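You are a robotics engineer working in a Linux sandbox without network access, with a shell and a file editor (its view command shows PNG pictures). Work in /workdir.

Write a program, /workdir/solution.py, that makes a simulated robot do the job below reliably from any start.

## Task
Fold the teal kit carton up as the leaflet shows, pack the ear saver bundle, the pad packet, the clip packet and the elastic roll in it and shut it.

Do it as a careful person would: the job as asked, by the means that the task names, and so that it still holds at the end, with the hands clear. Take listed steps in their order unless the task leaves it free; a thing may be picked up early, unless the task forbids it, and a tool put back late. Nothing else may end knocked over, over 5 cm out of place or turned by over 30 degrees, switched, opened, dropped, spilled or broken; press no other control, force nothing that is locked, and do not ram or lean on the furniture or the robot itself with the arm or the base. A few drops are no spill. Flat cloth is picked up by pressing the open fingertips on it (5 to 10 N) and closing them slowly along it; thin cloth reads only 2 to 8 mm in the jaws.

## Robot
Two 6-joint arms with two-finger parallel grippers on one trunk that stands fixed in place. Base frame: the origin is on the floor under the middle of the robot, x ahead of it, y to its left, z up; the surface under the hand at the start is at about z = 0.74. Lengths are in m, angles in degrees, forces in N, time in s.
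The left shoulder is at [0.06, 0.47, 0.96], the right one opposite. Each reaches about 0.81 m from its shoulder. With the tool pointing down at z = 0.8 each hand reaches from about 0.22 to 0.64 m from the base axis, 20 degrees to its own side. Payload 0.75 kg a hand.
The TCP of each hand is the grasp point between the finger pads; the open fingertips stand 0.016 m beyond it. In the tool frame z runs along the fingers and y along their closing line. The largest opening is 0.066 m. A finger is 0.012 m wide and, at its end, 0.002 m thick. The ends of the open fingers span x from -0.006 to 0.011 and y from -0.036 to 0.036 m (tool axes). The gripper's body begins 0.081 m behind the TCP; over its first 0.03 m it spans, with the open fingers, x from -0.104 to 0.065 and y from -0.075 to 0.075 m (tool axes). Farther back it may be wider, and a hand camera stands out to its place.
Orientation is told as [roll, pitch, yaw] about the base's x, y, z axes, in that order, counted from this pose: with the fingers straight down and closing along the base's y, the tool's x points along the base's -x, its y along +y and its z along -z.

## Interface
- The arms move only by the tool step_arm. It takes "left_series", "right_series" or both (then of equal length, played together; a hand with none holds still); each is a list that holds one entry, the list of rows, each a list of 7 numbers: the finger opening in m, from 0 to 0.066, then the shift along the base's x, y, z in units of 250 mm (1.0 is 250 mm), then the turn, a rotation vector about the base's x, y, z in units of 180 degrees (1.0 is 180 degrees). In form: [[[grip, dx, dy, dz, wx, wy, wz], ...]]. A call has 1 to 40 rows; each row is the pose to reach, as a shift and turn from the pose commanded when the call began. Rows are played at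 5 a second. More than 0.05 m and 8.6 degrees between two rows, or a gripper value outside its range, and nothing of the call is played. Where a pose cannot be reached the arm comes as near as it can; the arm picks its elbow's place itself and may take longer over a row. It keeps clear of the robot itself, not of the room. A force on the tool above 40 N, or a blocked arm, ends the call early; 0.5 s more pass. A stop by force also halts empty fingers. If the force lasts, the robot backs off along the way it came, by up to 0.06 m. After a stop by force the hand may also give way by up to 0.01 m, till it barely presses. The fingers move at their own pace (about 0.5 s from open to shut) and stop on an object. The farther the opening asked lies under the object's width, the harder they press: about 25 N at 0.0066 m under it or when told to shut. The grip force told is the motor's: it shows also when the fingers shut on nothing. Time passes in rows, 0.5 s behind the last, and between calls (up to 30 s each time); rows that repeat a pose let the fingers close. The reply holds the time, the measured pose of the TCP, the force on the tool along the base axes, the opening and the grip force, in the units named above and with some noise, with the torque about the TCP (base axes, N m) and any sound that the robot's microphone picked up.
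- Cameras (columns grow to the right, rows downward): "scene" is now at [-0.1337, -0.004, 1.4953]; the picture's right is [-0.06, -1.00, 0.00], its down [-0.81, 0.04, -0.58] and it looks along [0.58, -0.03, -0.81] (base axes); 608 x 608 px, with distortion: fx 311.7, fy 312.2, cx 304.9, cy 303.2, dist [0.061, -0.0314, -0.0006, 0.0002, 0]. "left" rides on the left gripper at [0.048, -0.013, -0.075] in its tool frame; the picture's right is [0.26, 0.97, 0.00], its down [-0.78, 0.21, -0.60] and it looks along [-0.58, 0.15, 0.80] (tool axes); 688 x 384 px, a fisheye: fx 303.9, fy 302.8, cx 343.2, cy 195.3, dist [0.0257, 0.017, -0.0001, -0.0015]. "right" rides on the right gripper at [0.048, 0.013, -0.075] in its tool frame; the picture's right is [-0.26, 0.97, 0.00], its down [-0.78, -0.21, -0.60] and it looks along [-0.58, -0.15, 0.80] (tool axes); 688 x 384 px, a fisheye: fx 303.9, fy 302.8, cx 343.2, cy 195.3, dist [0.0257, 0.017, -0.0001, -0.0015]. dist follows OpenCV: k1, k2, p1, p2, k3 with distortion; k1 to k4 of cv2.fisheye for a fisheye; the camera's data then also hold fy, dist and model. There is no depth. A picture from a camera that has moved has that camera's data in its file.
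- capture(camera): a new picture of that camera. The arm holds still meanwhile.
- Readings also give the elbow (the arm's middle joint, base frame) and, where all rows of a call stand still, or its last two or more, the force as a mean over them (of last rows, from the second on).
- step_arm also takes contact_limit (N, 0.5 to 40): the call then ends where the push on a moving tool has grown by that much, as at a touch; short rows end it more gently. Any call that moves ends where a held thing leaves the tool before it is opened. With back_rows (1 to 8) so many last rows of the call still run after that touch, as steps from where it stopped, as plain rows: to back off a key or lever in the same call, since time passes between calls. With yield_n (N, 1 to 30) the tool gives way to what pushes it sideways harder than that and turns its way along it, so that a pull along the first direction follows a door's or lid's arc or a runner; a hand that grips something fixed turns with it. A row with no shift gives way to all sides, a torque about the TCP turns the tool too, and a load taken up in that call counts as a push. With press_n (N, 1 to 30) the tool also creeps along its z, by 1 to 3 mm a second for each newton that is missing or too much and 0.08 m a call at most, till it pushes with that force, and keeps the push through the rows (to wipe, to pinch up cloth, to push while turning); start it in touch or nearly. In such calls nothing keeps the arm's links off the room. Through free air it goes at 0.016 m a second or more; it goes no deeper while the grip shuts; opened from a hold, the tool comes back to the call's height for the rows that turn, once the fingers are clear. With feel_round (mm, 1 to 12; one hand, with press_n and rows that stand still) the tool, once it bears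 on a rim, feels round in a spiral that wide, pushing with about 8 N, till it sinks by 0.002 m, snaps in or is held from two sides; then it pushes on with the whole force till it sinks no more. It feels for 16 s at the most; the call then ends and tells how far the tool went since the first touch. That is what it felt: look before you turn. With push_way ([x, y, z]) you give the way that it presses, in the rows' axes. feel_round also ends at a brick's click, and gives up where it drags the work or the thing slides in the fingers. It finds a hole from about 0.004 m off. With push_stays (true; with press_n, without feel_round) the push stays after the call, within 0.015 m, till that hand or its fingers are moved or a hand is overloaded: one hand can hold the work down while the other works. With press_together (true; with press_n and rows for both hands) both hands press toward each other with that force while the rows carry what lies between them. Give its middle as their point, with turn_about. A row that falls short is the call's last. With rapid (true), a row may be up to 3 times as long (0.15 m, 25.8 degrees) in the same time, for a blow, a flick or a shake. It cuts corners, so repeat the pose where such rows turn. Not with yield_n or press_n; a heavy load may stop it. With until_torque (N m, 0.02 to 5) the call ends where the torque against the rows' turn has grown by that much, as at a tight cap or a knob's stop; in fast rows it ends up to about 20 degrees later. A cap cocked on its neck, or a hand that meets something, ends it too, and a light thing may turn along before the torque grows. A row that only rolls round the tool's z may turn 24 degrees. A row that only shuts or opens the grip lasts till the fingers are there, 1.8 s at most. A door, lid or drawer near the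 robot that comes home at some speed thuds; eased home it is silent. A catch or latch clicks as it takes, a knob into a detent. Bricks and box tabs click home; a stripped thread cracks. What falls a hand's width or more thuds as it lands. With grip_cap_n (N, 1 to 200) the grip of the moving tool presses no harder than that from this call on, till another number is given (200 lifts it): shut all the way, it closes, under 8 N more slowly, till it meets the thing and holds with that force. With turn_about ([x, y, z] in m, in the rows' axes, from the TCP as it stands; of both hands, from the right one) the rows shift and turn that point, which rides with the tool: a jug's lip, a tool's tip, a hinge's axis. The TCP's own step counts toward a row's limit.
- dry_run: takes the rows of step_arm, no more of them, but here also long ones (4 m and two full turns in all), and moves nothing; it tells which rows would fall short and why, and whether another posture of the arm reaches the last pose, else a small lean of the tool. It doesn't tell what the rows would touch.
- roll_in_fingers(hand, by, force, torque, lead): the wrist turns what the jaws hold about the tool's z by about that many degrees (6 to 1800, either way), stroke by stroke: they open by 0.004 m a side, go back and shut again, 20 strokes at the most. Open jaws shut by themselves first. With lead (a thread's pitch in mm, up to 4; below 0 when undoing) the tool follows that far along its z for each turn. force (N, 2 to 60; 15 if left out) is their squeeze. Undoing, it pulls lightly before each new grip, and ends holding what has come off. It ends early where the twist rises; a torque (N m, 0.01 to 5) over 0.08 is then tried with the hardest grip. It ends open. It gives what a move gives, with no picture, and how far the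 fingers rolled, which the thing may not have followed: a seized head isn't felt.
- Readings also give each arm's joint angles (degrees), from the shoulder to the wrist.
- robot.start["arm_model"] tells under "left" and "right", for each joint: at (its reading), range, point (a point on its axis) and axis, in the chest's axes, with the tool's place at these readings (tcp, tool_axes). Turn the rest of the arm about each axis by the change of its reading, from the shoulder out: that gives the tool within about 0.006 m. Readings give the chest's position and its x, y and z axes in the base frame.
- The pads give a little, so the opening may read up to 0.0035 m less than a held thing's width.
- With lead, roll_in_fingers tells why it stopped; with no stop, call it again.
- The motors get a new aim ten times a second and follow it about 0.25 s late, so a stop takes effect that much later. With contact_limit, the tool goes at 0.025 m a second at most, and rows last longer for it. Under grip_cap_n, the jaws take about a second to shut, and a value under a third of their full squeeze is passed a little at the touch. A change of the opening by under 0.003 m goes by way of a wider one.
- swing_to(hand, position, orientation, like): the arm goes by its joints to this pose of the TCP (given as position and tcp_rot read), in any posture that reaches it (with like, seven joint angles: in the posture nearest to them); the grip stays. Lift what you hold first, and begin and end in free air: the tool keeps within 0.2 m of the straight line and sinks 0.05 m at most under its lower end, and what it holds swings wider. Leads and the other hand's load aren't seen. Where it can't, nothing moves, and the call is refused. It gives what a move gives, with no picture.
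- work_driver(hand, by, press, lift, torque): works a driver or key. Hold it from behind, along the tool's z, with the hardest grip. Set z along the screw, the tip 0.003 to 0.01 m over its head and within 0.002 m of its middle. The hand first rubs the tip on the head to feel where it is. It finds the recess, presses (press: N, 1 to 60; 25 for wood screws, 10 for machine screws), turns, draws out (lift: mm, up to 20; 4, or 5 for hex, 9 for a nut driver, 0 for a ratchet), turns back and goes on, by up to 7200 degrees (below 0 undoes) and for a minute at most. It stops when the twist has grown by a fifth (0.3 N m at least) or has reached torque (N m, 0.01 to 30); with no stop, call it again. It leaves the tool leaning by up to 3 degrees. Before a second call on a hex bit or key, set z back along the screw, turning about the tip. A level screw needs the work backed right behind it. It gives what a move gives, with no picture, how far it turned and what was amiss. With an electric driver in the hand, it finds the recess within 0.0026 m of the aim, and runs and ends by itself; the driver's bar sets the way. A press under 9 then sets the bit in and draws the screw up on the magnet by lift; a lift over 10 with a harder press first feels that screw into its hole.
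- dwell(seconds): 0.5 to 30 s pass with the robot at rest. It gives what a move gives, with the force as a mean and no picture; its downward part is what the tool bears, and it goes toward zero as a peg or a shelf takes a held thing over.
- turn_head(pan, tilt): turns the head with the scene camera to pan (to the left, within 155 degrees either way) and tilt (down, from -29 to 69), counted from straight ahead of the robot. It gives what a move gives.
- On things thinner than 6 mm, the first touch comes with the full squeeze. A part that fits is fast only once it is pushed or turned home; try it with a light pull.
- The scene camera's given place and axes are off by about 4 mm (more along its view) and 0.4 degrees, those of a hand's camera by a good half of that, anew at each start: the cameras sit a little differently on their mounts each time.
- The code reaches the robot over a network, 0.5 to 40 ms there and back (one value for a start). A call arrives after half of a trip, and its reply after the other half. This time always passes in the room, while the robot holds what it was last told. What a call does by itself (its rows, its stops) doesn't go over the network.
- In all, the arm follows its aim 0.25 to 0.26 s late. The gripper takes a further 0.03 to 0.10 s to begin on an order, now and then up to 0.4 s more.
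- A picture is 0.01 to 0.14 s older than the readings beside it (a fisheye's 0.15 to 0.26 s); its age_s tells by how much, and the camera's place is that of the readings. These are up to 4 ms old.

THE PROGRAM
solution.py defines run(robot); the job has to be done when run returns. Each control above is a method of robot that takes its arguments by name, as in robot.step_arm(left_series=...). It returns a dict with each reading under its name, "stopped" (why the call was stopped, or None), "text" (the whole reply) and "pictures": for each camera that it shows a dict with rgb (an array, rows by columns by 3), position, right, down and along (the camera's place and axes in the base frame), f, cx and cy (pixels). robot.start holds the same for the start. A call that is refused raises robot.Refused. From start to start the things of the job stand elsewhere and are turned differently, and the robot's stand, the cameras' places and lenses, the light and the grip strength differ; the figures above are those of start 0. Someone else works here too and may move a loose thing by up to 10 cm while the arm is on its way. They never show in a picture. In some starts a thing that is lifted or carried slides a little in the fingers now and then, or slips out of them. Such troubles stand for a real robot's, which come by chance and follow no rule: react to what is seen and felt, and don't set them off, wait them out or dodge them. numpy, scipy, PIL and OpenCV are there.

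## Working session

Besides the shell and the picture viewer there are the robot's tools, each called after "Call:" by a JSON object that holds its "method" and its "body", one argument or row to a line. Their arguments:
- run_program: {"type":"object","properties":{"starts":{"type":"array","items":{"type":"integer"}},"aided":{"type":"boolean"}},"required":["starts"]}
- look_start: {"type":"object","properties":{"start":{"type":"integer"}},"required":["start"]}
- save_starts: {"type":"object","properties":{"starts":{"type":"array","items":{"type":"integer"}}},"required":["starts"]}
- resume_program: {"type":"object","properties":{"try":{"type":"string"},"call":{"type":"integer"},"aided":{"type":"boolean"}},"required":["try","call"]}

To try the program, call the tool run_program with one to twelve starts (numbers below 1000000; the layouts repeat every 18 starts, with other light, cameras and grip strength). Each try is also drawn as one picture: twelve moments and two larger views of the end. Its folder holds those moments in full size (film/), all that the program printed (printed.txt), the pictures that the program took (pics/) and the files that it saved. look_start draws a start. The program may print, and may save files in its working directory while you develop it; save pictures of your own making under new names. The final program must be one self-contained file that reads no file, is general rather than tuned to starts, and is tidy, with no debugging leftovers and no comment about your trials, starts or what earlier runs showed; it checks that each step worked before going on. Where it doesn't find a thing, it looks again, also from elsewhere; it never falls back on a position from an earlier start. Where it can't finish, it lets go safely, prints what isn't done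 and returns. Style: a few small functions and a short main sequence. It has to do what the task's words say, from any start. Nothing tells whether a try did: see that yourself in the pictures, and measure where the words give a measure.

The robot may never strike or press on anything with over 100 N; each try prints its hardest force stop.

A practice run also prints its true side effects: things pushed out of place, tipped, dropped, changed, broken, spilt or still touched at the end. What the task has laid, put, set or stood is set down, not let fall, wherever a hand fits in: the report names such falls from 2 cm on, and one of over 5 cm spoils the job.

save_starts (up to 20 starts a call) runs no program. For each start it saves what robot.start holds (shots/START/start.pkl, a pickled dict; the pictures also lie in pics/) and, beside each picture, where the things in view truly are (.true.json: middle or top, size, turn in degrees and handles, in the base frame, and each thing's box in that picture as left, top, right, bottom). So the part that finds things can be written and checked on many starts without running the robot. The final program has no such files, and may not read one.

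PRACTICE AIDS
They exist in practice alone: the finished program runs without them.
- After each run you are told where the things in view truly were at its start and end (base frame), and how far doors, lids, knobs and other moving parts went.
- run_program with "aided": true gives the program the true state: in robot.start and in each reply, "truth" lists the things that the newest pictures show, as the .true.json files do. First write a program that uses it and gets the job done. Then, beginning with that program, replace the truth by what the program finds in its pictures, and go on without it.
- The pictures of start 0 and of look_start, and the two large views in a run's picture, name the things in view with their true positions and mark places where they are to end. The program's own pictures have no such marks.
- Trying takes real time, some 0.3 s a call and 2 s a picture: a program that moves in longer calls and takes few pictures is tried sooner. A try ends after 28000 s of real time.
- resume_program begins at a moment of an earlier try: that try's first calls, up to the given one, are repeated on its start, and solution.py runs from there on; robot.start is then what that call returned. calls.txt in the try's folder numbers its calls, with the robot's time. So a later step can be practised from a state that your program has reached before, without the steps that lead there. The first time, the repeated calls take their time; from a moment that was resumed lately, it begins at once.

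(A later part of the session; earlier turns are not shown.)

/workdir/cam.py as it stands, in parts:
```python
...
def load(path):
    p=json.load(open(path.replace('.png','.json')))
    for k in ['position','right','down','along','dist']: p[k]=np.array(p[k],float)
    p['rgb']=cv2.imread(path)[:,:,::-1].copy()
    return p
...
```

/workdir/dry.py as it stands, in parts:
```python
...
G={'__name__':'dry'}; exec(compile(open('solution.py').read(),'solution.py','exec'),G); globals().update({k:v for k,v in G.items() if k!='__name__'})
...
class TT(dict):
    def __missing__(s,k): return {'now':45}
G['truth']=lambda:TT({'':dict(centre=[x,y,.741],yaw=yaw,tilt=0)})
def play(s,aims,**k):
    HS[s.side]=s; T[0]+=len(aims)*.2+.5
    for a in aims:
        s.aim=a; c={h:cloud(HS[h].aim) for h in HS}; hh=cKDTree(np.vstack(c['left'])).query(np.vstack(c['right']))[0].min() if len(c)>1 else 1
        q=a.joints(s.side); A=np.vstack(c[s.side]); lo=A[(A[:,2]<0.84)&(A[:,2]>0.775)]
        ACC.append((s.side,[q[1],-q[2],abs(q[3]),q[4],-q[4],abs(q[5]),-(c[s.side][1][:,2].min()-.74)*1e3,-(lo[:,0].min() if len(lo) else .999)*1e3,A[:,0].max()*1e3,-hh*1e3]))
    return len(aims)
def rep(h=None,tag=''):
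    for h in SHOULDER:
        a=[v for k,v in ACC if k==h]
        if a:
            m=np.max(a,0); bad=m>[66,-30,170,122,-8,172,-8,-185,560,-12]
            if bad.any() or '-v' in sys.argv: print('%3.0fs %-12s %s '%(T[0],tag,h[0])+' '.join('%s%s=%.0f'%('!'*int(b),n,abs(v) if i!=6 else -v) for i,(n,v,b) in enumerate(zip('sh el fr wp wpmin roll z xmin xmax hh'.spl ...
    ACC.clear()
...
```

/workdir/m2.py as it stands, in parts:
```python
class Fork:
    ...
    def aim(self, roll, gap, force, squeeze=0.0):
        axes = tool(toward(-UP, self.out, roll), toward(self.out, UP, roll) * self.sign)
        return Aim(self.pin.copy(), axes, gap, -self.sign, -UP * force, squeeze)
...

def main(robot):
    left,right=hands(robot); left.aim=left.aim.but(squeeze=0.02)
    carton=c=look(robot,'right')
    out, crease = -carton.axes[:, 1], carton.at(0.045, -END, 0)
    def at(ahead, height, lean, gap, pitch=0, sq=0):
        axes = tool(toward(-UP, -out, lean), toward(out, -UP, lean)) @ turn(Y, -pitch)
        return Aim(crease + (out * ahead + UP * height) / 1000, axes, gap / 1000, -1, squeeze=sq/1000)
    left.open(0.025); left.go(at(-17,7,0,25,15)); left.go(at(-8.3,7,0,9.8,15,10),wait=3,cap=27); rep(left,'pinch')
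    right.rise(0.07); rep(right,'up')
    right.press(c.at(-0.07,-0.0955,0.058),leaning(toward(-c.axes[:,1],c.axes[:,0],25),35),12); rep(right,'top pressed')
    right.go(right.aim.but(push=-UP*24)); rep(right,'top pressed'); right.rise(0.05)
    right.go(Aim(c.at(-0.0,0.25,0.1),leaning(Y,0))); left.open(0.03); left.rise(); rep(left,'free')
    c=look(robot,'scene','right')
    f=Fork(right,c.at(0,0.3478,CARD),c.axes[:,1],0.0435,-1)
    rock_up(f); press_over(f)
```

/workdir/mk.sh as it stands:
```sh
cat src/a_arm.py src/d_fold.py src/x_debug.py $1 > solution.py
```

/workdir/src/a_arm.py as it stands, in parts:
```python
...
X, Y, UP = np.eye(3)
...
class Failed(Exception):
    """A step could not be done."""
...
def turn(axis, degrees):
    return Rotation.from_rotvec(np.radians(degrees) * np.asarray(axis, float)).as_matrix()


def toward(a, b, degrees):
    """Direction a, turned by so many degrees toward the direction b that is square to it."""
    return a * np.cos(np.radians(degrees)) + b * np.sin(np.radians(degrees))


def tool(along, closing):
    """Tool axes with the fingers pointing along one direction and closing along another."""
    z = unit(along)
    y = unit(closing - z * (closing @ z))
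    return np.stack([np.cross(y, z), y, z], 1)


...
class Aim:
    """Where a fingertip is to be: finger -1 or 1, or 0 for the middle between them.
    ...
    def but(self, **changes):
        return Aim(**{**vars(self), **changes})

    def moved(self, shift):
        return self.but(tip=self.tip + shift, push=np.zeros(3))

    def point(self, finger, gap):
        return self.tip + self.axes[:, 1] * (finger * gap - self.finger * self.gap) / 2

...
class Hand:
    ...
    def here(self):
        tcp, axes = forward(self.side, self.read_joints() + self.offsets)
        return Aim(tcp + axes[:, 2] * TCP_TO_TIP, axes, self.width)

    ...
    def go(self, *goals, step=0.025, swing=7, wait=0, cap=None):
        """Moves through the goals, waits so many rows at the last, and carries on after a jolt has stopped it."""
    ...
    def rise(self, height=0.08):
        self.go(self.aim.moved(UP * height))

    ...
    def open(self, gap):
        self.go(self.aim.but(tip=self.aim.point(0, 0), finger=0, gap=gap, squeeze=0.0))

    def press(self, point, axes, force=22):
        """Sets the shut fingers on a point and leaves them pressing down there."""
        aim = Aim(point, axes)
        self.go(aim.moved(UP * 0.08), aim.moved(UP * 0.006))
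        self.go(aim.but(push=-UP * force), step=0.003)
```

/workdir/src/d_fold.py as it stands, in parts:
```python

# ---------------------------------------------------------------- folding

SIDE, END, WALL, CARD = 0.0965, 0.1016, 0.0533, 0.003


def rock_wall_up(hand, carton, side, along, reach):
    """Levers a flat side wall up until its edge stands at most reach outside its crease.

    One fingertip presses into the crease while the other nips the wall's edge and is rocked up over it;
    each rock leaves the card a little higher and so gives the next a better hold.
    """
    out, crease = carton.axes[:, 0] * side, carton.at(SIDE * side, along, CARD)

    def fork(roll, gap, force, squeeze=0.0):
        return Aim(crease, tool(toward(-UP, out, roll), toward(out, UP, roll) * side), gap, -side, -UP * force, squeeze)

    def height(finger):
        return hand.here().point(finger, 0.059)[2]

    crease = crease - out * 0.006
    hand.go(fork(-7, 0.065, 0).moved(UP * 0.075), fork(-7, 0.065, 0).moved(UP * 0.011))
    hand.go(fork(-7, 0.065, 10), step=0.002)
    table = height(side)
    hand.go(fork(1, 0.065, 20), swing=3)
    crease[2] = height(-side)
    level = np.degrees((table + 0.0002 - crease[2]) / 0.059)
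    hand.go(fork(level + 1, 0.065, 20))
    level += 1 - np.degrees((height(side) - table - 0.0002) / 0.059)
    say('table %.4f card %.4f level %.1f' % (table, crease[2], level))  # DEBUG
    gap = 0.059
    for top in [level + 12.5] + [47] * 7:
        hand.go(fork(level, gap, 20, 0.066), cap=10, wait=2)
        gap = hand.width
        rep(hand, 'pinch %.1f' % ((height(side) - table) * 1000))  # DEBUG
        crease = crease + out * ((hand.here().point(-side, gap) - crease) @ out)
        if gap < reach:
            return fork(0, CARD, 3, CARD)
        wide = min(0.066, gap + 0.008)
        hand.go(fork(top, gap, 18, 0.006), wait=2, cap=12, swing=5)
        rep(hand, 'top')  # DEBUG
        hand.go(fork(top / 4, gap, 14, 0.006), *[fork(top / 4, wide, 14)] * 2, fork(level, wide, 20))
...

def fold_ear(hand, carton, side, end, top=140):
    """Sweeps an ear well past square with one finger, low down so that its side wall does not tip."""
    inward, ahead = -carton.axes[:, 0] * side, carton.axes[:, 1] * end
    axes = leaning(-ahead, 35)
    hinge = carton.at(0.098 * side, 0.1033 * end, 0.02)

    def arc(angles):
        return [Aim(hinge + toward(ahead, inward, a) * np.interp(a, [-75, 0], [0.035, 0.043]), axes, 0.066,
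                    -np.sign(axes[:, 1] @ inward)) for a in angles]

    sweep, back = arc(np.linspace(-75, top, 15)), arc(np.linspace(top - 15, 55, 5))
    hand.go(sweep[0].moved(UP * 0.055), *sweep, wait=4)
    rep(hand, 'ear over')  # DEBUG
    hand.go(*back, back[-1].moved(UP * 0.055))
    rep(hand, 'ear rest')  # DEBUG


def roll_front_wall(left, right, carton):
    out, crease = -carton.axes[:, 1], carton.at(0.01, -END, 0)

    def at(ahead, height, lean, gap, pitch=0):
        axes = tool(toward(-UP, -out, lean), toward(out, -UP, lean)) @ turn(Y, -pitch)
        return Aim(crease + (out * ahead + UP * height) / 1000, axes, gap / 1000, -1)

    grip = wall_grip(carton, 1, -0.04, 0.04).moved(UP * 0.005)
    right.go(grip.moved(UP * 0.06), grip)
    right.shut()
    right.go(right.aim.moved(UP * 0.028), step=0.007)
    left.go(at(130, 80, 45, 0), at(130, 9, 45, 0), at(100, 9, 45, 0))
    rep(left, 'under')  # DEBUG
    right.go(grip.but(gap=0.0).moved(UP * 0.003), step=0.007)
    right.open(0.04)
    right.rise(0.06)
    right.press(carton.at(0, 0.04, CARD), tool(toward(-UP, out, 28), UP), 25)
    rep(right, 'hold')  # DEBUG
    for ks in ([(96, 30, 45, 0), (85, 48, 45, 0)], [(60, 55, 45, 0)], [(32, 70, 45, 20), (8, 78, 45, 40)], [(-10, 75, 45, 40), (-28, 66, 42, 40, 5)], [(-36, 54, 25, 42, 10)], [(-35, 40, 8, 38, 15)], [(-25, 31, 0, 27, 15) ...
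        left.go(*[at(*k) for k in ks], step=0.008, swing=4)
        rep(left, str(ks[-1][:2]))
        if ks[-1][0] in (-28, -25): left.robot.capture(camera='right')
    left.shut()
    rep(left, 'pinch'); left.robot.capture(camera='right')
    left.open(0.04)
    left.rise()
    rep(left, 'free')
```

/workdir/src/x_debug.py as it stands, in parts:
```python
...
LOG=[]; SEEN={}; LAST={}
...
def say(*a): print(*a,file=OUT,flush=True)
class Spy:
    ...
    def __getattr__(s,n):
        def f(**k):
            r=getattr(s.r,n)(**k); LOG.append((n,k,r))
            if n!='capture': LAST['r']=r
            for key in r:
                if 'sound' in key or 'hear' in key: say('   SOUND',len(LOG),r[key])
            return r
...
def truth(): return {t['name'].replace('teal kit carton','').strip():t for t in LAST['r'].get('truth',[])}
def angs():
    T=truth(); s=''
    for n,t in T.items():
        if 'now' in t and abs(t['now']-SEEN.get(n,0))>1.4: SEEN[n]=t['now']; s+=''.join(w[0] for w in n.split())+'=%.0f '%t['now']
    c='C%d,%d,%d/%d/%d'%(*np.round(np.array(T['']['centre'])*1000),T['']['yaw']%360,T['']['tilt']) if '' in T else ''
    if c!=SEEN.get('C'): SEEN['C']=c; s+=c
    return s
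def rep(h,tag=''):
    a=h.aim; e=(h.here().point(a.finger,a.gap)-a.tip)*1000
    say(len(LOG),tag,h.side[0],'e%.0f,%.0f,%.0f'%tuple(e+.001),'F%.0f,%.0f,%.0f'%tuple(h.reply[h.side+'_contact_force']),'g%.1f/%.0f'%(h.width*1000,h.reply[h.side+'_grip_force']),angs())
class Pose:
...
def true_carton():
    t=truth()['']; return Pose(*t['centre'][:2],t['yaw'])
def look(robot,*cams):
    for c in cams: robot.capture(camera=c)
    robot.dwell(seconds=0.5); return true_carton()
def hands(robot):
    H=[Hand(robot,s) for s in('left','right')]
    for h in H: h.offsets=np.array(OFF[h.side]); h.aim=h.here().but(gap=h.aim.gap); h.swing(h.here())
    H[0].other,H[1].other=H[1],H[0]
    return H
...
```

```bash
cd /workdir && python3 - <<'E'
s=open('m2.py').read()
s=s[:s.index('def main')]
open('fork0.py','w').write(s)
s='''def main(robot):
    left,right=hands(robot); left.aim=left.aim.but(squeeze=0.02)
    carton=c=look(robot,'right')
    out, crease = -carton.axes[:, 1], carton.at(0.01, -END, 0)
    def at(ahead, height, lean, gap, pitch=0, sq=0, down=0):
        axes = tool(toward(-UP, -out, lean), toward(out, -UP, lean)) @ turn(Y, -pitch)
        return Aim(crease + (out * ahead + UP * height) / 1000, axes, gap / 1000, -1, squeeze=sq/1000, push=-UP*down)
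    for lean in (0,-4,-8,-12,-16,0):
        left.go(at(-8.3,8,lean,9.8-0.8*lean,15,30,12),wait=1,cap=27,swing=3); rep(left,'lean %d'%lean)
    left.open(0.05); rep(left,'open'); robot.dwell(seconds=8); rep(left)
'''
open('m2.py','w').write(s)
s=open('src/x_debug.py').read()
s=s.replace("if 'sound' in key or 'hear' in key: say('   SOUND',len(LOG),r[key])","if n!='capture' and not key.startswith(('left','right','chest','head','clock','text','truth','pictures','stop')): say('   SOUND',len(LOG),key,r[key])")
open('src/x_debug.py','w').write(s)
E
sh mk.sh m2.py; python3 dry.py .373 -.13 182
```

```text
 10s lean -12     l !sh=69 el=32 fr=18 wp=84 wpmin=80 roll=70 z=69 xmin=268 xmax=437 hh=136
 12s lean -16     l !sh=79 !el=13 fr=20 wp=97 wpmin=90 roll=67 z=67 xmin=268 xmax=437 hh=128
 14s lean 0       l !sh=71 !el=28 fr=19 wp=88 wpmin=62 roll=73 z=68 xmin=268 xmax=437 hh=133
time 15
```

Call:
{"method": "resume_program", "body": {
  "try": "036_start7",
  "call": 132,
  "aided": true
}}

```text
start 7: the program ran to its end; ended at 307 s after 12 calls; force stops 0; side effects: none; picture: runs/039_start7/film.png
truly, at the start (base frame, m): teal kit carton middle [0.392, -0.112, 0.741], turned 157.0 degrees; ear saver bundle middle [0.268, 0.258, 0.75], turned 41.0 degrees; teal kit carton inside top [0.392, -0.113, 0.743], turned 157.0 degrees; pad packet middle [0.545, 0.148, 0.751], turned -6.0 degrees; clip packet middle [0.456, 0.219, 0.751], turned -101.0 degrees; elastic roll middle [0.308, 0.144, 0.75], turned 180.0 degrees; teal kit carton right side middle [0.279, -0.064, 0.741], turned to 0.0 degrees (shut 90.0, open 0.0); teal kit carton right front ear middle [0.329, 0.054, 0.741], turned to -0.0 degrees (shut 90.0, open 0.0); shield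 visor middle [0.499, 0.49, 0.82], turned -93.0 degrees; wide pad middle [0.245, 0.38, 0.749], turned -85.0 degrees; teal kit carton front wall middle [0.442, 0.006, 0.741], turned to -0.0 degrees (shut 90.0, open 0.0); chin guard middle [0.391, 0.49, 0.747], turned -88.0 degrees; teal kit carton right back ear middle [0.229, -0.182, 0.741], turned to 0.0 degrees (shut 90.0, open 0.0); teal kit carton wall top middle [0.454, 0.034, 0.741], turned to -0.0 degrees (shut 90.0, open 0.0); wide pad middle [0.245, 0.45, 0.749], turned -88.0 degrees; teal kit carton inner wall middle [0.465, 0.061, 0.741], turned to 0.0 degrees (shut 90.0, open 0.0)
truly, at the end (base frame, m): teal kit carton middle [0.372, -0.128, 0.742], turned -178.0 degrees; ear saver bundle middle [0.268, 0.258, 0.75], turned 41.0 degrees; teal kit carton inside top [0.372, -0.13, 0.743], turned -178.0 degrees; pad packet middle [0.545, 0.148, 0.751], turned -6.0 degrees; clip packet middle [0.456, 0.219, 0.751], turned -101.0 degrees; elastic roll middle [0.308, 0.144, 0.75], turned 180.0 degrees; teal kit carton front wall middle [0.368, -0.027, 0.768], turned to 89.6 degrees (shut 90.0, open 0.0); teal kit carton inner wall middle [0.369, -0.034, 0.77], turned to 100.0 degrees (shut 90.0, open 0.0); teal kit carton wall top middle [0.369, -0.03, 0.795], turned to 79.1 degrees (shut 90.0, open 0.0); teal kit carton right front ear middle [0.301, -0.032, 0.768], turned to 89.6 degrees (shut 90.0, open 0.0); teal kit carton back wall middle [0.376, -0.257, 0.742], turned to -0.1 degrees (shut 90.0, open 0.0); teal kit carton right back ear middle [0.306, -0.239, 0.768], turned to 69.6 degrees (shut 90.0, open 0.0); teal kit carton left back ear middle [0.446, -0.239, 0.768], turned to 59.9 degrees (shut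 90.0, open 0.0); teal kit carton left side middle [0.468, -0.125, 0.768], turned to 90.2 degrees (shut 90.0, open 0.0); teal kit carton right side middle [0.275, -0.131, 0.768], turned to 90.2 degrees (shut 90.0, open 0.0); teal kit carton lid middle [0.379, -0.38, 0.741], turned to 0.1 degrees (shut 90.0, open 0.0)
truly, parts that move: teal kit carton right side turns from 90 (shut) to 0 (open) degrees: 0 at the start, 0 to 90.2 on the way, 90.2 at the end; teal kit carton right front ear turns from 90 (shut) to 0 (open) degrees: -0 at the start, -0 to 90 on the way, 89.6 at the end; teal kit carton front wall turns from 90 (shut) to 0 (open) degrees: -0 at the start, -0 to 90.5 on the way, 89.6 at the end; teal kit carton right back ear turns from 90 (shut) to 0 (open) degrees: 0 at the start, 0 to 69.6 on the way, 69.6 at the end; teal kit carton wall top turns from 90 (shut) to 0 (open) degrees: -0 at the start, -0 to 79.4 on the way, 79.1 at the end; teal kit carton inner wall turns from 90 (shut) to 0 (open) degrees: 0 at the start, 0 to 110 on the way, 100 at the end; teal kit carton back wall turns from 90 (shut) to 0 (open) degrees: 0.1 at the start, -0.4 to 0.6 on the way, -0.1 at the end; teal kit carton left back ear turns from 90 (shut) to 0 (open) degrees: 59.9 at the start, 59.9 to 59.9 on the way, 59.9 at the end
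```

```bash
cd /workdir; cat $(ls -d runs/*|tail -1)/out.txt
```

```text
5 lean 0 l e0,0,1 F4,-8,9 g8.2/29 fw=90 iw=110 wt=71 rfe=90 lfe=90 rbe=70 lbe=60 ls=90 rs=90 C373,-130,741/182/0
6 lean -4 l e-2,1,-0 F-6,13,8 g8.6/29 iw=105 wt=75 C371,-128,741/182/0
7 lean -8 l e-1,-0,-1 F-11,23,7 g9.6/29 iw=103 wt=78 C371,-128,742/182/0
8 lean -12 l e-0,-1,-0 F-12,28,6 g12.2/29 C372,-128,743/182/1
SHORT 5 ['row 1 (row 1: joint 2 at its end (1 is at the shoulder); short by 0.007 m and 2.0 degrees)']
9 lean -16 l e-0,-2,-1 F3,-8,7 g12.2/29 wt=79 C372,-128,742/182/1
   SOUND 10 heard click, click
10 lean 0 l e-1,2,-1 F1,-2,13 g8.4/29 iw=101 C372,-128,742/182/0
11 open l e-1,2,-2 F-1,-0,0 g50.2/0 
12  l e-1,2,-2 F-1,-0,0 g50.2/0 
```

```bash
cd /workdir && python3 - <<'E'
s=open('src/d_fold.py').read()
ear=s[s.index('def fold_ear'):s.index('def roll_front_wall')]
open('old/d_fold_v1.py','w').write(s)
new='''

# ---------------------------------------------------------------- folding

SIDE, END, WALL, CARD = 0.0965, 0.1016, 0.0533, 0.003


class Fork:
    """The open hand astride a flat panel: one fingertip pins the card inside the crease, the other works the edge."""

    def __init__(self, hand, crease, out, width, sign):
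        self.hand, self.out, self.width, self.sign = hand, out, width, sign
        self.span = (width + 0.065) / 2
        self.pin = crease - out * (self.span - width)
        self.level = 0.0

    def aim(self, roll, gap, force, squeeze=0.0):
        axes = tool(toward(-UP, self.out, roll), toward(self.out, UP, roll) * self.sign)
        return Aim(self.pin.copy(), axes, gap, -self.sign, -UP * force, squeeze)

    def height(self, finger):
        return self.hand.here().point(finger * self.sign, self.span)[2]

    def feel(self):
        """Touches the table with one fingertip and the card with the other to learn where they are level."""
        hand, aim = self.hand, self.aim
        hand.go(aim(-7, 0.066, 0).moved(UP * 0.075), aim(-7, 0.066, 0).moved(UP * 0.011))
        hand.go(aim(-7, 0.066, 10), step=0.002)
        table = self.height(1)
        hand.go(aim(1, 0.066, 20), swing=3)
        self.pin[2] = self.height(-1)
        level = np.degrees((table - self.pin[2]) / self.span)
        hand.go(aim(level + 1, 0.066, 20))
        self.level = level + 0.3 - np.degrees((self.height(1) - table) / self.span)
        say('table %.4f card %.4f level %.1f' % (table, self.pin[2], self.level))  # DEBUG

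    def nip(self):
        hand, aim = self.hand, self.aim
        gap = min(self.span, hand.width - 0.006)
        hand.go(*[aim(self.level, gap, 20, gap)] * 6, aim(self.level + 2.5, gap, 24, gap), cap=10)
        self.pin += self.out * ((hand.here().point(-self.sign, hand.width) - self.pin) @ self.out)
        rep(hand, 'nip')  # DEBUG
        return hand.width

    def rock(self):
        """Nips the edge and rocks it up over the pinning finger; tells whether it stayed in the nip."""
        hand, aim = self.hand, self.aim
        gap = self.nip()
        wide = min(0.066, gap + 0.009)
        hand.go(*[aim(self.level + 2.5, gap, 24, 0.012)] * 2, aim(46, gap, 20, 0.012), cap=16, swing=5, wait=1)
        held = hand.width > gap - 0.011
        rep(hand, 'top %d' % held)  # DEBUG
        hand.go(aim(20, gap, 16, 0.003), *[aim(12, wide, 14)] * 2, aim(self.level, wide, 20), cap=10)
        return held

    def fold(self):
        """Closes the jaws on the panel while rocking it well past upright."""
        hand, aim = self.hand, self.aim
        gap = self.nip()
        gaps = np.linspace(gap - 0.008, 0.006, 6)
        hand.go(aim(25, gap, 20, 0.006), *[aim(min(46, 32 + 7 * i), g, 16, 0.004) for i, g in enumerate(gaps)],
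                aim(46, CARD, 14, CARD), wait=3, cap=27)
        rep(hand, 'face')  # DEBUG
        hand.go(aim(0, CARD, 8, CARD))

    def crease(self):
        """Steps back from the folded panel and presses it nearly flat, so that it springs back to upright."""
        hand, aim = self.hand, self.aim
        self.pin += self.out * ((hand.here().point(-self.sign, hand.width) - self.pin) @ self.out)
        opening = [aim(0, gap, 4) for gap in (0.012, 0.024, 0.04)] + [aim(0, 0.066, 0).moved(UP * 0.008)]
        self.pin -= self.out * (self.width - 0.01)
        hand.go(*opening, aim(0, 0.066, 0).moved(UP * 0.008))
        hand.go(aim(0, 0.066, 18), step=0.003)
        rep(hand, 'pinned')  # DEBUG
        stages = [aim(roll, gap / 1000, 18) for roll, gap in
                  [(0, 60), (3, 54), (10, 50), (22, 47), (34, 43), (46, 39), (46, 33), (46, 27), (46, 21), (46, 16)]]
        hand.go(*stages, aim(46, 0.011, 18, 0.011), wait=22, cap=27)
        rep(hand, 'over')  # DEBUG
        hand.go(*stages[::-1], stages[0].moved(UP * 0.003), stages[0].moved(UP * 0.07))
        rep(hand, 'rest')  # DEBUG


def stand_up(fork):
    fork.feel()
    held = 0
    for _ in range(7):
        held += fork.rock()
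        if held == 2:
            return fork.fold()
    raise Failed('a panel would not come up')


'''+ear+'''def astride_front(carton, ahead, height, lean, gap, pitch=15, down=0, squeeze=0):
    """The left hand across the front wall, with its inner fingertip so many mm outside the crease and over the table."""
    out = -carton.axes[:, 1]
    axes = tool(toward(-UP, -out, lean), toward(out, -UP, lean)) @ turn(Y, -pitch)
    return Aim(carton.at(0.01, -END - ahead / 1000, height / 1000), axes, gap / 1000, -1, -UP * down, squeeze / 1000)


def front_grip(carton, down=3):
    return astride_front(carton, -8, 8, 0, 10, down=down, squeeze=10)
'''
open('src/d_fold.py','w').write(new)
E
cat > m2.py <<'E'
def by_front(x,y,yaw):
    p=np.array([x,y,0])+turn(UP,yaw)[:,1]*END; return Pose(p[0],p[1],yaw)
def main(robot):
    left,right=hands(robot)
    c=look(robot,'right'); right.rise(0.09); right.go(Aim(c.at(0,0.25,0.1),tool(-UP,-X)))
    left.rise(0.075)
    left.press(c.at(0.01,-0.098,0.057),tool(toward(-UP,-c.axes[:,0],12),-c.axes[:,0]),26); rep(left,'top pressed'); left.rise(0.02); rep(left)
    g=astride_front(c,-20,8,0,34); left.go(g.moved(UP*0.07),g); left.go(front_grip(c),wait=3,cap=27)
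    for side,yaw in((-1,160),(1,195)):
        left.go(front_grip(by_front(0.37,-0.025,yaw)),swing=3); rep(left,'turned')
        c=look(robot,'right')
        f=Fork(right,c.at(0.092*side,0.27,CARD),side*c.axes[:,0],0.0448,side); stand_up(f); f.crease()
    left.go(front_grip(by_front(0.37,-0.025,180)),swing=3); c=look(robot,'scene')
    f=Fork(right,c.at(0,0.3478,CARD),c.axes[:,1],0.0435,-1); stand_up(f); f.crease()
E
sh mk.sh m2.py; python3 - <<'E'
s=open('/workdir/dry.py').read()
s=s.replace("G['truth']=lambda:TT({'':dict(centre=[x,y,.741],yaw=yaw,tilt=0)})","""CUR=[x,y,yaw]; G['truth']=lambda:TT({'':dict(centre=[CUR[0],CUR[1],.741],yaw=CUR[2],tilt=0)})
p0=Pose.__init__
def pinit(s,*a): CUR[:]=a; p0(s,*a)
Pose.__init__=pinit""")
open('/workdir/dry.py','w').write(s)
E
python3 dry.py .373 -.13 182
```

```text
 57s face         r sh=29 el=135 fr=121 wp=49 wpmin=13 roll=96 z=18 !xmin=183 xmax=420 hh=190
 71s over         r sh=29 el=138 fr=113 wp=48 wpmin=13 roll=99 z=20 !xmin=153 xmax=403 hh=190
 76s rest         r sh=28 el=136 fr=113 wp=48 wpmin=13 roll=98 z=22 !xmin=157 xmax=403 hh=190
 93s top 1        r sh=46 el=89 fr=2 wp=91 wpmin=21 roll=95 z=34 xmin=274 !xmax=562 hh=190
102s top 1        r sh=47 el=89 fr=2 wp=90 wpmin=21 roll=95 z=31 xmin=275 !xmax=562 hh=190
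111s face         r sh=50 el=86 fr=2 wp=91 wpmin=31 roll=94 z=18 xmin=314 !xmax=571 hh=190
125s over         r sh=54 el=75 fr=2 wp=97 wpmin=32 roll=94 z=20 xmin=317 !xmax=602 hh=190
130s rest         r sh=54 el=76 fr=2 wp=97 wpmin=32 roll=94 z=22 xmin=317 !xmax=601 hh=190
time 185
```

```bash
cd /workdir && sed -i 's/A\[:,0\].max()\*1e3/(A[:,0]-0.5*(A[:,2]-.74)).max()*1e3/; s/-185,560,-12/-185,545,-12/; s/122,-8,172/122,-15,172/' dry.py && python3 - <<'E'
s=open('m2.py').read()
s=s.replace("for side,yaw in((-1,160),(1,195)):","for side,x in((-1,0.345),(1,0.415)):").replace("by_front(0.37,-0.025,yaw)),swing=3","by_front(x,0.07,180)),step=0.015").replace("0.092*side,0.27","0.092*side,0.25").replace("by_front(0.37,-0.025,180)),swing=3","by_front(0.39,0.07,180)),step=0.015")
open('m2.py','w').write(s)
E
sh mk.sh m2.py; python3 dry.py .373 -.13 182
```

```text
time 184
```

Call:
{"method": "resume_program", "body": {
  "try": "039_start7",
  "call": 144,
  "aided": true
}}

```text
start 7: the program ran to its end; ended at 410 s after 44 calls; force stops 1, the hardest at 40 N; side effects: kit box front is still touched; kit box inner is still touched; kit box lid is still touched; kit box left dust is still touched; picture: runs/040_start7/film.png
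truly, at the start (base frame, m): teal kit carton middle [0.392, -0.112, 0.741], turned 157.0 degrees; ear saver bundle middle [0.268, 0.258, 0.75], turned 41.0 degrees; teal kit carton inside top [0.392, -0.113, 0.743], turned 157.0 degrees; pad packet middle [0.545, 0.148, 0.751], turned -6.0 degrees; clip packet middle [0.456, 0.219, 0.751], turned -101.0 degrees; elastic roll middle [0.308, 0.144, 0.75], turned 180.0 degrees; teal kit carton right side middle [0.279, -0.064, 0.741], turned to 0.0 degrees (shut 90.0, open 0.0); teal kit carton right front ear middle [0.329, 0.054, 0.741], turned to -0.0 degrees (shut 90.0, open 0.0); shield visor middle [0.499, 0.49, 0.82], turned -93.0 degrees; wide pad middle [0.245, 0.38, 0.749], turned -85.0 degrees; teal kit carton front wall middle [0.442, 0.006, 0.741], turned to -0.0 degrees (shut 90.0, open 0.0); chin guard middle [0.391, 0.49, 0.747], turned -88.0 degrees; teal kit carton right back ear middle [0.229, -0.182, 0.741], turned to 0.0 degrees (shut 90.0, open 0.0); teal kit carton wall top middle [0.454, 0.034, 0.741], turned to -0.0 degrees (shut 90.0, open 0.0); wide pad middle [0.245, 0.45, 0.749], turned -88.0 degrees; teal kit carton inner wall middle [0.465, 0.061, 0.741], turned to 0.0 degrees (shut 90.0, open 0.0)
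truly, at the end (base frame, m): teal kit carton middle [0.334, -0.034, 0.742], turned 176.0 degrees; ear saver bundle middle [0.268, 0.258, 0.75], turned 41.0 degrees; teal kit carton inside top [0.334, -0.036, 0.743], turned 176.0 degrees; pad packet middle [0.545, 0.148, 0.751], turned -6.0 degrees; clip packet middle [0.456, 0.219, 0.751], turned -101.0 degrees; elastic roll middle [0.308, 0.144, 0.75], turned 180.0 degrees; teal kit carton front wall middle [0.342, 0.067, 0.768], turned to 89.6 degrees (shut 90.0, open 0.0); teal kit carton inner wall middle [0.341, 0.061, 0.769], turned to 93.8 degrees (shut 90.0, open 0.0); teal kit carton left lid wing middle [0.427, -0.297, 0.742], turned to 0.2 degrees (shut 90.0, open 0.0); teal kit carton wall top middle [0.342, 0.064, 0.795], turned to 86.8 degrees (shut 90.0, open 0.0); teal kit carton lid middle [0.314, -0.285, 0.741], turned to 0.0 degrees (shut 90.0, open 0.0); teal kit carton right side middle [0.238, -0.027, 0.768], turned to 90.1 degrees (shut 90.0, open 0.0); teal kit carton left back ear middle [0.396, -0.152, 0.768], turned to 59.8 degrees (shut 90.0, open 0.0); teal kit carton left side middle [0.43, -0.042, 0.768], turned to 90.1 degrees (shut 90.0, open 0.0); teal kit carton back wall middle [0.324, -0.162, 0.742], turned to -0.0 degrees (shut 90.0, open 0.0); teal kit carton lid flap middle [0.305, -0.403, 0.742], turned to 0.2 degrees (shut 90.0, open 0.0)
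truly, parts that move: teal kit carton right side turns from 90 (shut) to 0 (open) degrees: 0 at the start, 0 to 90.2 on the way, 90.1 at the end; teal kit carton right front ear turns from 90 (shut) to 0 (open) degrees: -0 at the start, -0 to 90 on the way, 89.6 at the end; teal kit carton front wall turns from 90 (shut) to 0 (open) degrees: -0 at the start, -0 to 90.5 on the way, 89.6 at the end; teal kit carton right back ear turns from 90 (shut) to 0 (open) degrees: 0 at the start, 0 to 69.6 on the way, 69.5 at the end; teal kit carton wall top turns from 90 (shut) to 0 (open) degrees: -0 at the start, -0 to 86.9 on the way, 86.8 at the end; teal kit carton inner wall turns from 90 (shut) to 0 (open) degrees: 0 at the start, 0 to 110 on the way, 93.8 at the end; teal kit carton back wall turns from 90 (shut) to 0 (open) degrees: 0.1 at the start, -0.4 to 0.6 on the way, -0 at the end; teal kit carton left back ear turns from 90 (shut) to 0 (open) degrees: 59.9 at the start, 59.8 to 59.9 on the way, 59.8 at the end
```

```bash
cd /workdir; cat $(ls -d runs/*|tail -1)/out.txt
```

```text
STOP 8 stopped in row 8 (left hand): the force on the tool passed its limit at 40 N (th
13 top pressed l e-1,1,-0 F10,-24,30 g0.0/0 wt=86 iw=93 fw=90 rfe=90 rs=90 ls=90 C372,-128,742/182/0
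14  l e0,-0,-1 F11,-20,-1 g0.0/0 C370,-125,742/182/0
17 turned l e-0,-1,1 F0,-3,1 g8.4/30 C344,-33,742/180/0
table 0.7407 card 0.7433 level -2.7
24 nip r e-2,-2,-0 F-1,-1,16 g54.7/8 llw=3 lbe=60 C343,-33,742/180/0
25 top 0 r e-4,-2,-3 F4,4,13 g40.8/0 llw=0 C342,-33,742/179/0
27 nip r e-3,-1,0 F2,0,18 g50.9/9 llw=4 
28 top 0 r e-5,-1,-3 F2,0,13 g37.0/0 llw=0 C341,-33,742/178/0
30 nip r e-5,0,-0 F-0,1,18 g48.5/8 llw=3 C340,-33,742/178/0
31 top 0 r e-5,-0,-4 F4,2,12 g34.3/0 llw=0 C339,-33,742/178/0
33 nip r e-5,0,-0 F-2,1,20 g45.1/9 llw=3 C338,-33,742/178/0
34 top 0 r e-5,1,-4 F2,2,16 g31.4/0 llw=0 C337,-34,742/177/0
36 nip r e-5,1,-0 F4,2,20 g42.5/9 llw=2 
37 top 0 r e-4,2,-4 F6,6,11 g28.8/0 llw=0 
39 nip r e-4,-1,-0 F1,0,20 g42.5/8 llw=3 C336,-34,742/176/0
40 top 0 r e-5,-0,-4 F3,2,11 g28.3/0 llw=0 
42 nip r e-3,-1,-0 F0,0,19 g42.7/8 llw=3 C335,-34,742/176/0
43 top 0 r e-4,-0,-4 F6,4,10 g28.6/0 llw=0 
FAILED a panel would not come up
```

```bash
cd /workdir && cp m2.py m3.py && cat > m2.py <<'E'
def main(robot):
    left,right=hands(robot); left.aim=left.aim.but(squeeze=0.02); right.rise(0.01)
    for cap,lat,sq in ((16,0,0.009),(24,5,0.009)):
        c=look(robot,'right') if cap==16 else true_carton()
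        f=Fork(right,c.at(-0.092,0.25,CARD),-c.axes[:,0],0.0448,-1); f.level=-2.7; f.pin[2]=0.7433; aim=f.aim
        right.go(aim(f.level,0.066,0).moved(UP*0.008)); right.go(aim(f.level,0.066,20),step=0.003)
        gap=f.nip()
        for a in (2.5,4.5,6.5,8.5,11,14,18,24):
            right.go(aim(f.level+a,gap,24,sq).but(push=-UP*24-f.out*lat),cap=cap)
            say(a,'A%.1f B%.1f'%((f.height(-1)-.74)*1e3,(f.height(1)-.74)*1e3),'w%.1f'%truth()['left lid wing']['now'],'g%.1f/%.0f'%(right.width*1e3,right.reply['right_grip_force']),right.reply['right_contact_force'],right.reply['right_moment'])
            if right.reply['right_grip_force']<2: break
        else: return
        right.go(aim(8,0.066,0).moved(UP*0.008))
E
sh mk.sh m2.py
```

```text
(no output)
```

Call:
{"method": "resume_program", "body": {
  "try": "040_start7",
  "call": 167,
  "aided": true
}}

```text
start 7: the program ran to its end; ended at 378 s after 24 calls; force stops 1, the hardest at 40 N; side effects: kit box front is still touched; kit box inner is still touched; picture: runs/041_start7/film.png
truly, at the start (base frame, m): teal kit carton middle [0.392, -0.112, 0.741], turned 157.0 degrees; ear saver bundle middle [0.268, 0.258, 0.75], turned 41.0 degrees; teal kit carton inside top [0.392, -0.113, 0.743], turned 157.0 degrees; pad packet middle [0.545, 0.148, 0.751], turned -6.0 degrees; clip packet middle [0.456, 0.219, 0.751], turned -101.0 degrees; elastic roll middle [0.308, 0.144, 0.75], turned 180.0 degrees; teal kit carton right side middle [0.279, -0.064, 0.741], turned to 0.0 degrees (shut 90.0, open 0.0); teal kit carton right front ear middle [0.329, 0.054, 0.741], turned to -0.0 degrees (shut 90.0, open 0.0); shield visor middle [0.499, 0.49, 0.82], turned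 -93.0 degrees; wide pad middle [0.245, 0.38, 0.749], turned -85.0 degrees; teal kit carton front wall middle [0.442, 0.006, 0.741], turned to -0.0 degrees (shut 90.0, open 0.0); chin guard middle [0.391, 0.49, 0.747], turned -88.0 degrees; teal kit carton right back ear middle [0.229, -0.182, 0.741], turned to 0.0 degrees (shut 90.0, open 0.0); teal kit carton wall top middle [0.454, 0.034, 0.741], turned to -0.0 degrees (shut 90.0, open 0.0); wide pad middle [0.245, 0.45, 0.749], turned -88.0 degrees; teal kit carton inner wall middle [0.465, 0.061, 0.741], turned to 0.0 degrees (shut 90.0, open 0.0)
truly, at the end (base frame, m): teal kit carton middle [0.34, -0.034, 0.742], turned 178.0 degrees; ear saver bundle middle [0.268, 0.258, 0.75], turned 41.0 degrees; teal kit carton inside top [0.34, -0.035, 0.743], turned 178.0 degrees; pad packet middle [0.545, 0.148, 0.751], turned -6.0 degrees; clip packet middle [0.456, 0.219, 0.751], turned -101.0 degrees; elastic roll middle [0.308, 0.144, 0.75], turned 180.0 degrees; teal kit carton front wall middle [0.343, 0.068, 0.769], turned to 89.6 degrees (shut 90.0, open 0.0); teal kit carton inner wall middle [0.343, 0.062, 0.77], turned to 93.8 degrees (shut 90.0, open 0.0); teal kit carton left lid wing middle [0.444, -0.292, 0.743], turned to 4.2 degrees (shut 90.0, open 0.0); teal kit carton wall top middle [0.343, 0.065, 0.795], turned to 86.8 degrees (shut 90.0, open 0.0); teal kit carton left front ear middle [0.41, 0.062, 0.769], turned to 89.6 degrees (shut 90.0, open 0.0); teal kit carton lid middle [0.331, -0.285, 0.742], turned to 0.1 degrees (shut 90.0, open 0.0); teal kit carton right side middle [0.244, -0.03, 0.769], turned to 90.1 degrees (shut 90.0, open 0.0); teal kit carton left back ear middle [0.407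, -0.149, 0.768], turned to 59.8 degrees (shut 90.0, open 0.0); teal kit carton left side middle [0.436, -0.037, 0.769], turned to 90.1 degrees (shut 90.0, open 0.0); teal kit carton back wall middle [0.336, -0.162, 0.742], turned to 0.1 degrees (shut 90.0, open 0.0)
truly, parts that move: teal kit carton right side turns from 90 (shut) to 0 (open) degrees: 0 at the start, 0 to 90.2 on the way, 90.1 at the end; teal kit carton right front ear turns from 90 (shut) to 0 (open) degrees: -0 at the start, -0 to 89.6 on the way, 89.6 at the end; teal kit carton front wall turns from 90 (shut) to 0 (open) degrees: -0 at the start, -0 to 90 on the way, 89.6 at the end; teal kit carton right back ear turns from 90 (shut) to 0 (open) degrees: 0 at the start, 0 to 69.6 on the way, 69.6 at the end; teal kit carton wall top turns from 90 (shut) to 0 (open) degrees: -0 at the start, -0 to 86.9 on the way, 86.8 at the end; teal kit carton inner wall turns from 90 (shut) to 0 (open) degrees: 0 at the start, 0 to 100 on the way, 93.8 at the end; teal kit carton back wall turns from 90 (shut) to 0 (open) degrees: -0.1 at the start, -0.1 to 0.1 on the way, 0.1 at the end; teal kit carton left back ear turns from 90 (shut) to 0 (open) degrees: 59.9 at the start, 59.8 to 59.9 on the way, 59.8 at the end
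```

```bash
cd /workdir; cat $(ls -d runs/*|tail -1)/out.txt
```

```text
8 nip r e-1,-2,-0 F12,3,19 g53.5/9 fw=90 iw=94 llw=3 wt=87 rs=90 lbe=60 ls=90 C343,-33,742/180/0
2.5 A3.2 B3.0 w3.6 g53.3/14 [6.1, 1.9, 16.0] [-0.03, 0.57, -0.03]
4.5 A3.2 B4.9 w5.9 g53.3/14 [6.6, 0.4, 16.9] [-0.01, 0.51, -0.07]
6.5 A2.7 B5.8 w1.0 g44.6/0 [6.8, 2.9, 21.1] [-0.14, 0.63, 0.01]
15 nip r e-1,-2,-0 F9,2,18 g54.2/9 C342,-33,742/179/0
2.5 A3.1 B2.6 w3.3 g48.7/11 [6.8, 0.1, 16.9] [-0.09, 0.09, -0.05]
4.5 A3.2 B4.1 w4.9 g48.7/11 [10.3, 0.9, 20.5] [-0.22, 0.69, -0.05]
6.5 A3.0 B6.0 w7.3 g48.7/12 [4.3, -2.3, 19.6] [0.12, 0.3, -0.13]
8.5 A2.9 B7.5 w9.1 g48.5/10 [12.0, 2.4, 21.0] [-0.27, 0.75, -0.06]
11 A2.7 B9.9 w12.1 g48.5/11 [9.9, 0.5, 19.8] [-0.1, 0.77, -0.19]
14 A2.5 B12.5 w15.2 g48.5/10 [14.8, 3.8, 23.0] [-0.12, 0.98, -0.23]
18 A2.6 B16.3 w19.6 g48.2/9 [11.5, 3.8, 21.8] [-0.15, 0.86, -0.26]
24 A1.5 B20.7 w4.2 g43.7/0 [3.7, 2.6, 21.6] [-0.18, 0.5, -0.3]
```

```bash
cd /workdir && python3 - <<'E'
s=open('src/d_fold.py').read()
s=s.replace("""    def aim(self, roll, gap, force, squeeze=0.0):""","""    def aim(self, roll, gap, force, squeeze=0.0, draw=0):""").replace("-self.sign, -UP * force, squeeze)","-self.sign, -UP * force - self.out * draw, squeeze)")
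s=s.replace("aim(self.level + 2.5, gap, 24, gap), cap=10)","aim(self.level + 2.5, gap, 27, gap, 8), cap=10)")
s=s.replace("""        hand.go(*[aim(self.level + 2.5, gap, 24, 0.012)] * 2, aim(46, gap, 20, 0.012), cap=16, swing=5, wait=1)
        held = hand.width > gap - 0.011
""","""        stages = [(2.5, 27, 5), (2.5, 27, 5), (6, 27, 5), (22, 27, 8.2), (36, 25, 11.4), (48, 22, 14.6)]
        hand.go(*[aim(self.level + roll, gap - (squeeze - 5) / 2000, force, (squeeze + 5) / 2000, 8)
                  for roll, force, squeeze in stages], cap=20, swing=5, wait=1)
        held = hand.width > gap - 0.0135
""")
open('src/d_fold.py','w').write(s)
s=open('m3.py').read()
a=s.index("    c=look(robot,'right'); right.rise(0.09)"); b=s.index("    for side,x")
s=s[:a]+"    left.aim=left.aim.but(squeeze=0.02); right.rise(0.07)\n"+s[b:]
open('m2.py','w').write(s)
E
sh mk.sh m2.py
```

```text
(no output)
```

Call:
{"method": "resume_program", "body": {
  "try": "040_start7",
  "call": 167,
  "aided": true
}}

```text
start 7: the program ran to its end; ended at 432 s after 42 calls; force stops 3, the hardest at 49 N; side effects: kit box front is still touched; kit box inner is still touched; picture: runs/042_start7/film.png
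truly, at the start (base frame, m): teal kit carton middle [0.392, -0.112, 0.741], turned 157.0 degrees; ear saver bundle middle [0.268, 0.258, 0.75], turned 41.0 degrees; teal kit carton inside top [0.392, -0.113, 0.743], turned 157.0 degrees; pad packet middle [0.545, 0.148, 0.751], turned -6.0 degrees; clip packet middle [0.456, 0.219, 0.751], turned -101.0 degrees; elastic roll middle [0.308, 0.144, 0.75], turned 180.0 degrees; teal kit carton right side middle [0.279, -0.064, 0.741], turned to 0.0 degrees (shut 90.0, open 0.0); teal kit carton right front ear middle [0.329, 0.054, 0.741], turned to -0.0 degrees (shut 90.0, open 0.0); shield visor middle [0.499, 0.49, 0.82], turned -93.0 degrees; wide pad middle [0.245, 0.38, 0.749], turned -85.0 degrees; teal kit carton front wall middle [0.442, 0.006, 0.741], turned to -0.0 degrees (shut 90.0, open 0.0); chin guard middle [0.391, 0.49, 0.747], turned -88.0 degrees; teal kit carton right back ear middle [0.229, -0.182, 0.741], turned to 0.0 degrees (shut 90.0, open 0.0); teal kit carton wall top middle [0.454, 0.034, 0.741], turned to -0.0 degrees (shut 90.0, open 0.0); wide pad middle [0.245, 0.45, 0.749], turned -88.0 degrees; teal kit carton inner wall middle [0.465, 0.061, 0.741], turned to 0.0 degrees (shut 90.0, open 0.0)
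truly, at the end (base frame, m): teal kit carton middle [0.411, -0.033, 0.741], turned 179.0 degrees; ear saver bundle middle [0.268, 0.258, 0.75], turned 41.0 degrees; teal kit carton inside top [0.411, -0.035, 0.743], turned 179.0 degrees; pad packet middle [0.545, 0.148, 0.751], turned -6.0 degrees; clip packet middle [0.456, 0.219, 0.751], turned -101.0 degrees; elastic roll middle [0.308, 0.144, 0.75], turned 180.0 degrees; teal kit carton front wall middle [0.413, 0.069, 0.768], turned to 89.7 degrees (shut 90.0, open 0.0); teal kit carton inner wall middle [0.413, 0.062, 0.769], turned to 93.8 degrees (shut 90.0, open 0.0); teal kit carton right lid wing middle [0.294, -0.286, 0.742], turned to 0.3 degrees (shut 90.0, open 0.0); teal kit carton wall top middle [0.413, 0.065, 0.795], turned to 86.8 degrees (shut 90.0, open 0.0); teal kit carton lid middle [0.407, -0.284, 0.741], turned to 0.0 degrees (shut 90.0, open 0.0); teal kit carton right side middle [0.315, -0.031, 0.768], turned to 90.1 degrees (shut 90.0, open 0.0); teal kit carton left side middle [0.508, -0.035, 0.768], turned to 90.1 degrees (shut 90.0, open 0.0); teal kit carton right back ear middle [0.34, -0.14, 0.768], turned to 69.4 degrees (shut 90.0, open 0.0); teal kit carton lid flap middle [0.405, -0.403, 0.742], turned to 0.4 degrees (shut 90.0, open 0.0); teal kit carton back wall middle [0.409, -0.161, 0.742], turned to -0.0 degrees (shut 90.0, open 0.0)
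truly, parts that move: teal kit carton right side turns from 90 (shut) to 0 (open) degrees: 0 at the start, 0 to 90.2 on the way, 90.1 at the end; teal kit carton right front ear turns from 90 (shut) to 0 (open) degrees: -0 at the start, -0 to 89.6 on the way, 89.6 at the end; teal kit carton front wall turns from 90 (shut) to 0 (open) degrees: -0 at the start, -0 to 89.8 on the way, 89.7 at the end; teal kit carton right back ear turns from 90 (shut) to 0 (open) degrees: 0 at the start, 0 to 69.4 on the way, 69.4 at the end; teal kit carton wall top turns from 90 (shut) to 0 (open) degrees: -0 at the start, -0 to 86.9 on the way, 86.8 at the end; teal kit carton inner wall turns from 90 (shut) to 0 (open) degrees: 0 at the start, 0 to 93.8 on the way, 93.8 at the end; teal kit carton left lid wing turns from 90 (shut) to 0 (open) degrees: 0.2 at the start, 0.2 to 168.8 on the way, 98.6 at the end; teal kit carton lid turns from 90 (shut) to 0 (open) degrees: 0 at the start, 0 to 0.1 on the way, 0 at the end
```

```bash
cd /workdir; cat $(ls -d runs/*|tail -1)/out.txt
```

```text
4 turned l e-0,-1,1 F-4,8,1 g8.4/29 fw=90 iw=94 wt=87 rs=90 ls=90 lbe=60 C343,-32,742/180/0
table 0.7406 card 0.7432 level -3.4
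11 nip r e-7,-3,-0 F5,-1,22 g53.3/8 llw=2 C341,-32,742/179/0
12 top 0 r e-7,-4,-2 F3,-4,22 g38.6/0 llw=3 C338,-33,742/177/0
14 nip r e-7,-3,-0 F5,-1,22 g46.3/8 llw=5 C339,-33,742/177/0
15 top 1 r e-3,-3,2 F8,-6,27 g41.8/17 llw=51 C336,-33,742/176/0
17 nip r e-6,-3,-0 F6,-0,22 g45.8/8 llw=24 C338,-32,742/177/0
18 top 1 r e-5,-3,0 F5,-2,27 g36.2/15 llw=73 C335,-32,742/175/0
20 nip r e-10,-2,0 F7,2,25 g29.3/4 llw=60 C339,-32,742/178/0
21 face r e3,-1,2 F7,-0,10 g2.2/24 llw=136 C338,-33,742/177/0
24 pinned r e-2,-2,-0 F3,-0,17 g66.0/0 llw=74 C339,-33,742/178/0
25 over r e1,-2,0 F8,0,11 g7.0/11 llw=169 
26 rest r e-0,-0,1 F5,3,-1 g59.5/0 llw=99 C339,-33,741/178/0
27 turned l e-1,-1,2 F-3,6,1 g8.4/29 C410,-33,742/179/0
STOP 8 stopped in row 7 (right hand): the force on the tool passed its limit at 49 N (t
STOP 4 stopped in row 4 (right hand): the force on the tool passed its limit at 40 N (t
STOP 3 stopped in row 3 (right hand): the force on the tool passed its limit at 46 N (t
FAILED the right arm is blocked
```

```bash
cd /workdir; cat > lj.py <<'E'
import pickle,sys,glob,numpy as np
d=sorted(glob.glob('runs/*'))[-1] if sys.argv[1]=='-' else glob.glob('runs/'+sys.argv[1]+'*')[0]
a,b=int(sys.argv[2]),int(sys.argv[3]); h=sys.argv[4]
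s,L=pickle.load(open(d+'/log.pkl','rb'))
for i,(n,k,r) in enumerate(L,1):
    if n!='capture' and a<=i<=b:
        print(i,n[:5],[x[0] for x in k if 'series' in x] or k.get('hand',' ')[0],r['clock'],*[' '.join('%g'%v for v in np.atleast_1d(r[h+x]))+' |' for x in('_joint angles','_position','_contact_force','_moment','_width')],(r['stopped'] or '')[11:90])
E
python3 lj.py - 30 42 right
```

```text
30 step_ ['r'] 419.0 41.3 16.5 0 136.3 -10.2 23.5 -34.8 | 0.2896 -0.2869 0.7652 | -1.6 -2.2 -0.5 | 0.22 -0.16 -0.02 | 0.0655 | 
31 step_ ['r'] 420.9 41.5 17.5 0 136.4 -11.1 22.7 -34.2 | 0.2889 -0.2873 0.7601 | -4.2 -1.6 3.1 | 0.25 0.11 0.13 | 0.0655 | row 7 (right hand): the force on the tool passed its limit at 49 N (the reading
32 swing r 421.6 41.5 17.5 0 136.4 -11 22.7 -34.2 | 0.2888 -0.2873 0.7602 | -1.3 -1.1 -2.9 | 0.26 -0.19 0.13 | 0.0655 | 
33 swing l 422.3 41.5 17.5 0 136.4 -11 22.8 -34.2 | 0.2886 -0.2875 0.7602 | -1.1 -1.9 -2.3 | 0.16 -0.21 0.09 | 0.0655 | 
34 step_ ['l'] 423.5 41.5 17.4 0 136.4 -11 22.9 -34.2 | 0.2887 -0.2875 0.7603 | -1.2 -1.2 -2.7 | 0.2 -0.18 0.06 | 0.0655 | 
35 step_ ['r'] 424.9 41.6 17.5 0 136.4 -11.5 22.6 -33.9 | 0.2895 -0.2869 0.7602 | -2.9 -2.9 3.9 | 0.28 0.18 0.11 | 0.0655 | row 4 (right hand): the force on the tool passed its limit at 40 N (the reading
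36 swing r 425.6 41.6 17.5 0 136.3 -11.4 22.7 -33.9 | 0.2893 -0.2869 0.7602 | -1.6 -1.7 -1.7 | 0.31 -0.16 0.1 | 0.0655 | 
37 swing l 426.4 41.6 17.5 0 136.3 -11.4 22.7 -33.9 | 0.2892 -0.2871 0.7603 | -0.7 -1.1 -3.2 | 0.26 -0.16 0.03 | 0.0655 | 
38 step_ ['l'] 427.5 41.6 17.5 0 136.3 -11.4 22.8 -33.9 | 0.2893 -0.287 0.7603 | -0.6 -1.2 -3.4 | 0.24 -0.17 -0.01 | 0.0655 | 
39 step_ ['r'] 428.9 41.4 17.5 0 136.4 -11.2 22.4 -34.1 | 0.29 -0.2867 0.7602 | -3.7 -1.4 3.3 | 0.24 0.16 0.14 | 0.0655 | row 3 (right hand): the force on the tool passed its limit at 46 N (the reading
40 swing r 429.7 41.5 17.5 0 136.3 -11.1 22.5 -34 | 0.2899 -0.2866 0.7602 | -1.3 -1.5 -2.9 | 0.28 -0.16 0.07 | 0.0655 | 
41 swing l 430.4 41.5 17.5 0 136.3 -11.1 22.6 -34.1 | 0.2898 -0.2868 0.7603 | -1.1 -0.6 -1.5 | 0.21 -0.18 0 | 0.0655 | 
42 step_ ['l'] 431.6 41.5 17.5 0 136.3 -11.1 22.6 -34.1 | 0.2898 -0.2867 0.7603 | -1.2 -2 -1.8 | 0.22 -0.17 -0.01 | 0.0655 | 
```

```bash
cd /workdir && cp m2.py m3.py && cat > m2.py <<'E'
def main(robot):
    left,right=hands(robot); right.rise(0.01); left.open(0.06)
    c=look(robot,'right')
    for cap,lat,press in ((12,0,20),(18,0,20),(18,-6,20),(18,6,20),(22,0,26),(27,0,26),(27,6,26)):
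        c=true_carton()
        f=Fork(right,c.at(-0.092,0.25,CARD),-c.axes[:,0],0.0448,-1); f.level=-3.0; f.pin[2]=0.7433; aim=f.aim
        right.go(aim(f.level,0.066,0).moved(UP*0.008)); right.go(aim(f.level,0.066,20),step=0.003)
        gap=f.span; right.go(*[aim(f.level, gap, 20, gap)] * 6, aim(f.level + 2.5, gap, press, gap, lat), cap=10); gap=right.width
        f.pin += f.out * ((right.here().point(-f.sign, gap) - f.pin) @ f.out); s='g%.1f '%(gap*1e3)
        for a in (4.5,7,10,14):
            right.go(aim(f.level+a,gap,press,0.009,lat),cap=cap)
            s+='| w%.1f '%truth()['left lid wing']['now']+'g%.1f/%.0f '%(right.width*1e3,right.reply['right_grip_force'])+'F%.0f,%.0f '%tuple(right.reply['right_contact_force'][::2])
            if right.reply['right_grip_force']<2: break
        say(cap,lat,press,s,angs())
        right.go(aim(4,0.066,0).moved(UP*0.008))
        if truth()['left lid wing']['now']>1.5: return
E
sh mk.sh m2.py
```

```text
(no output)
```

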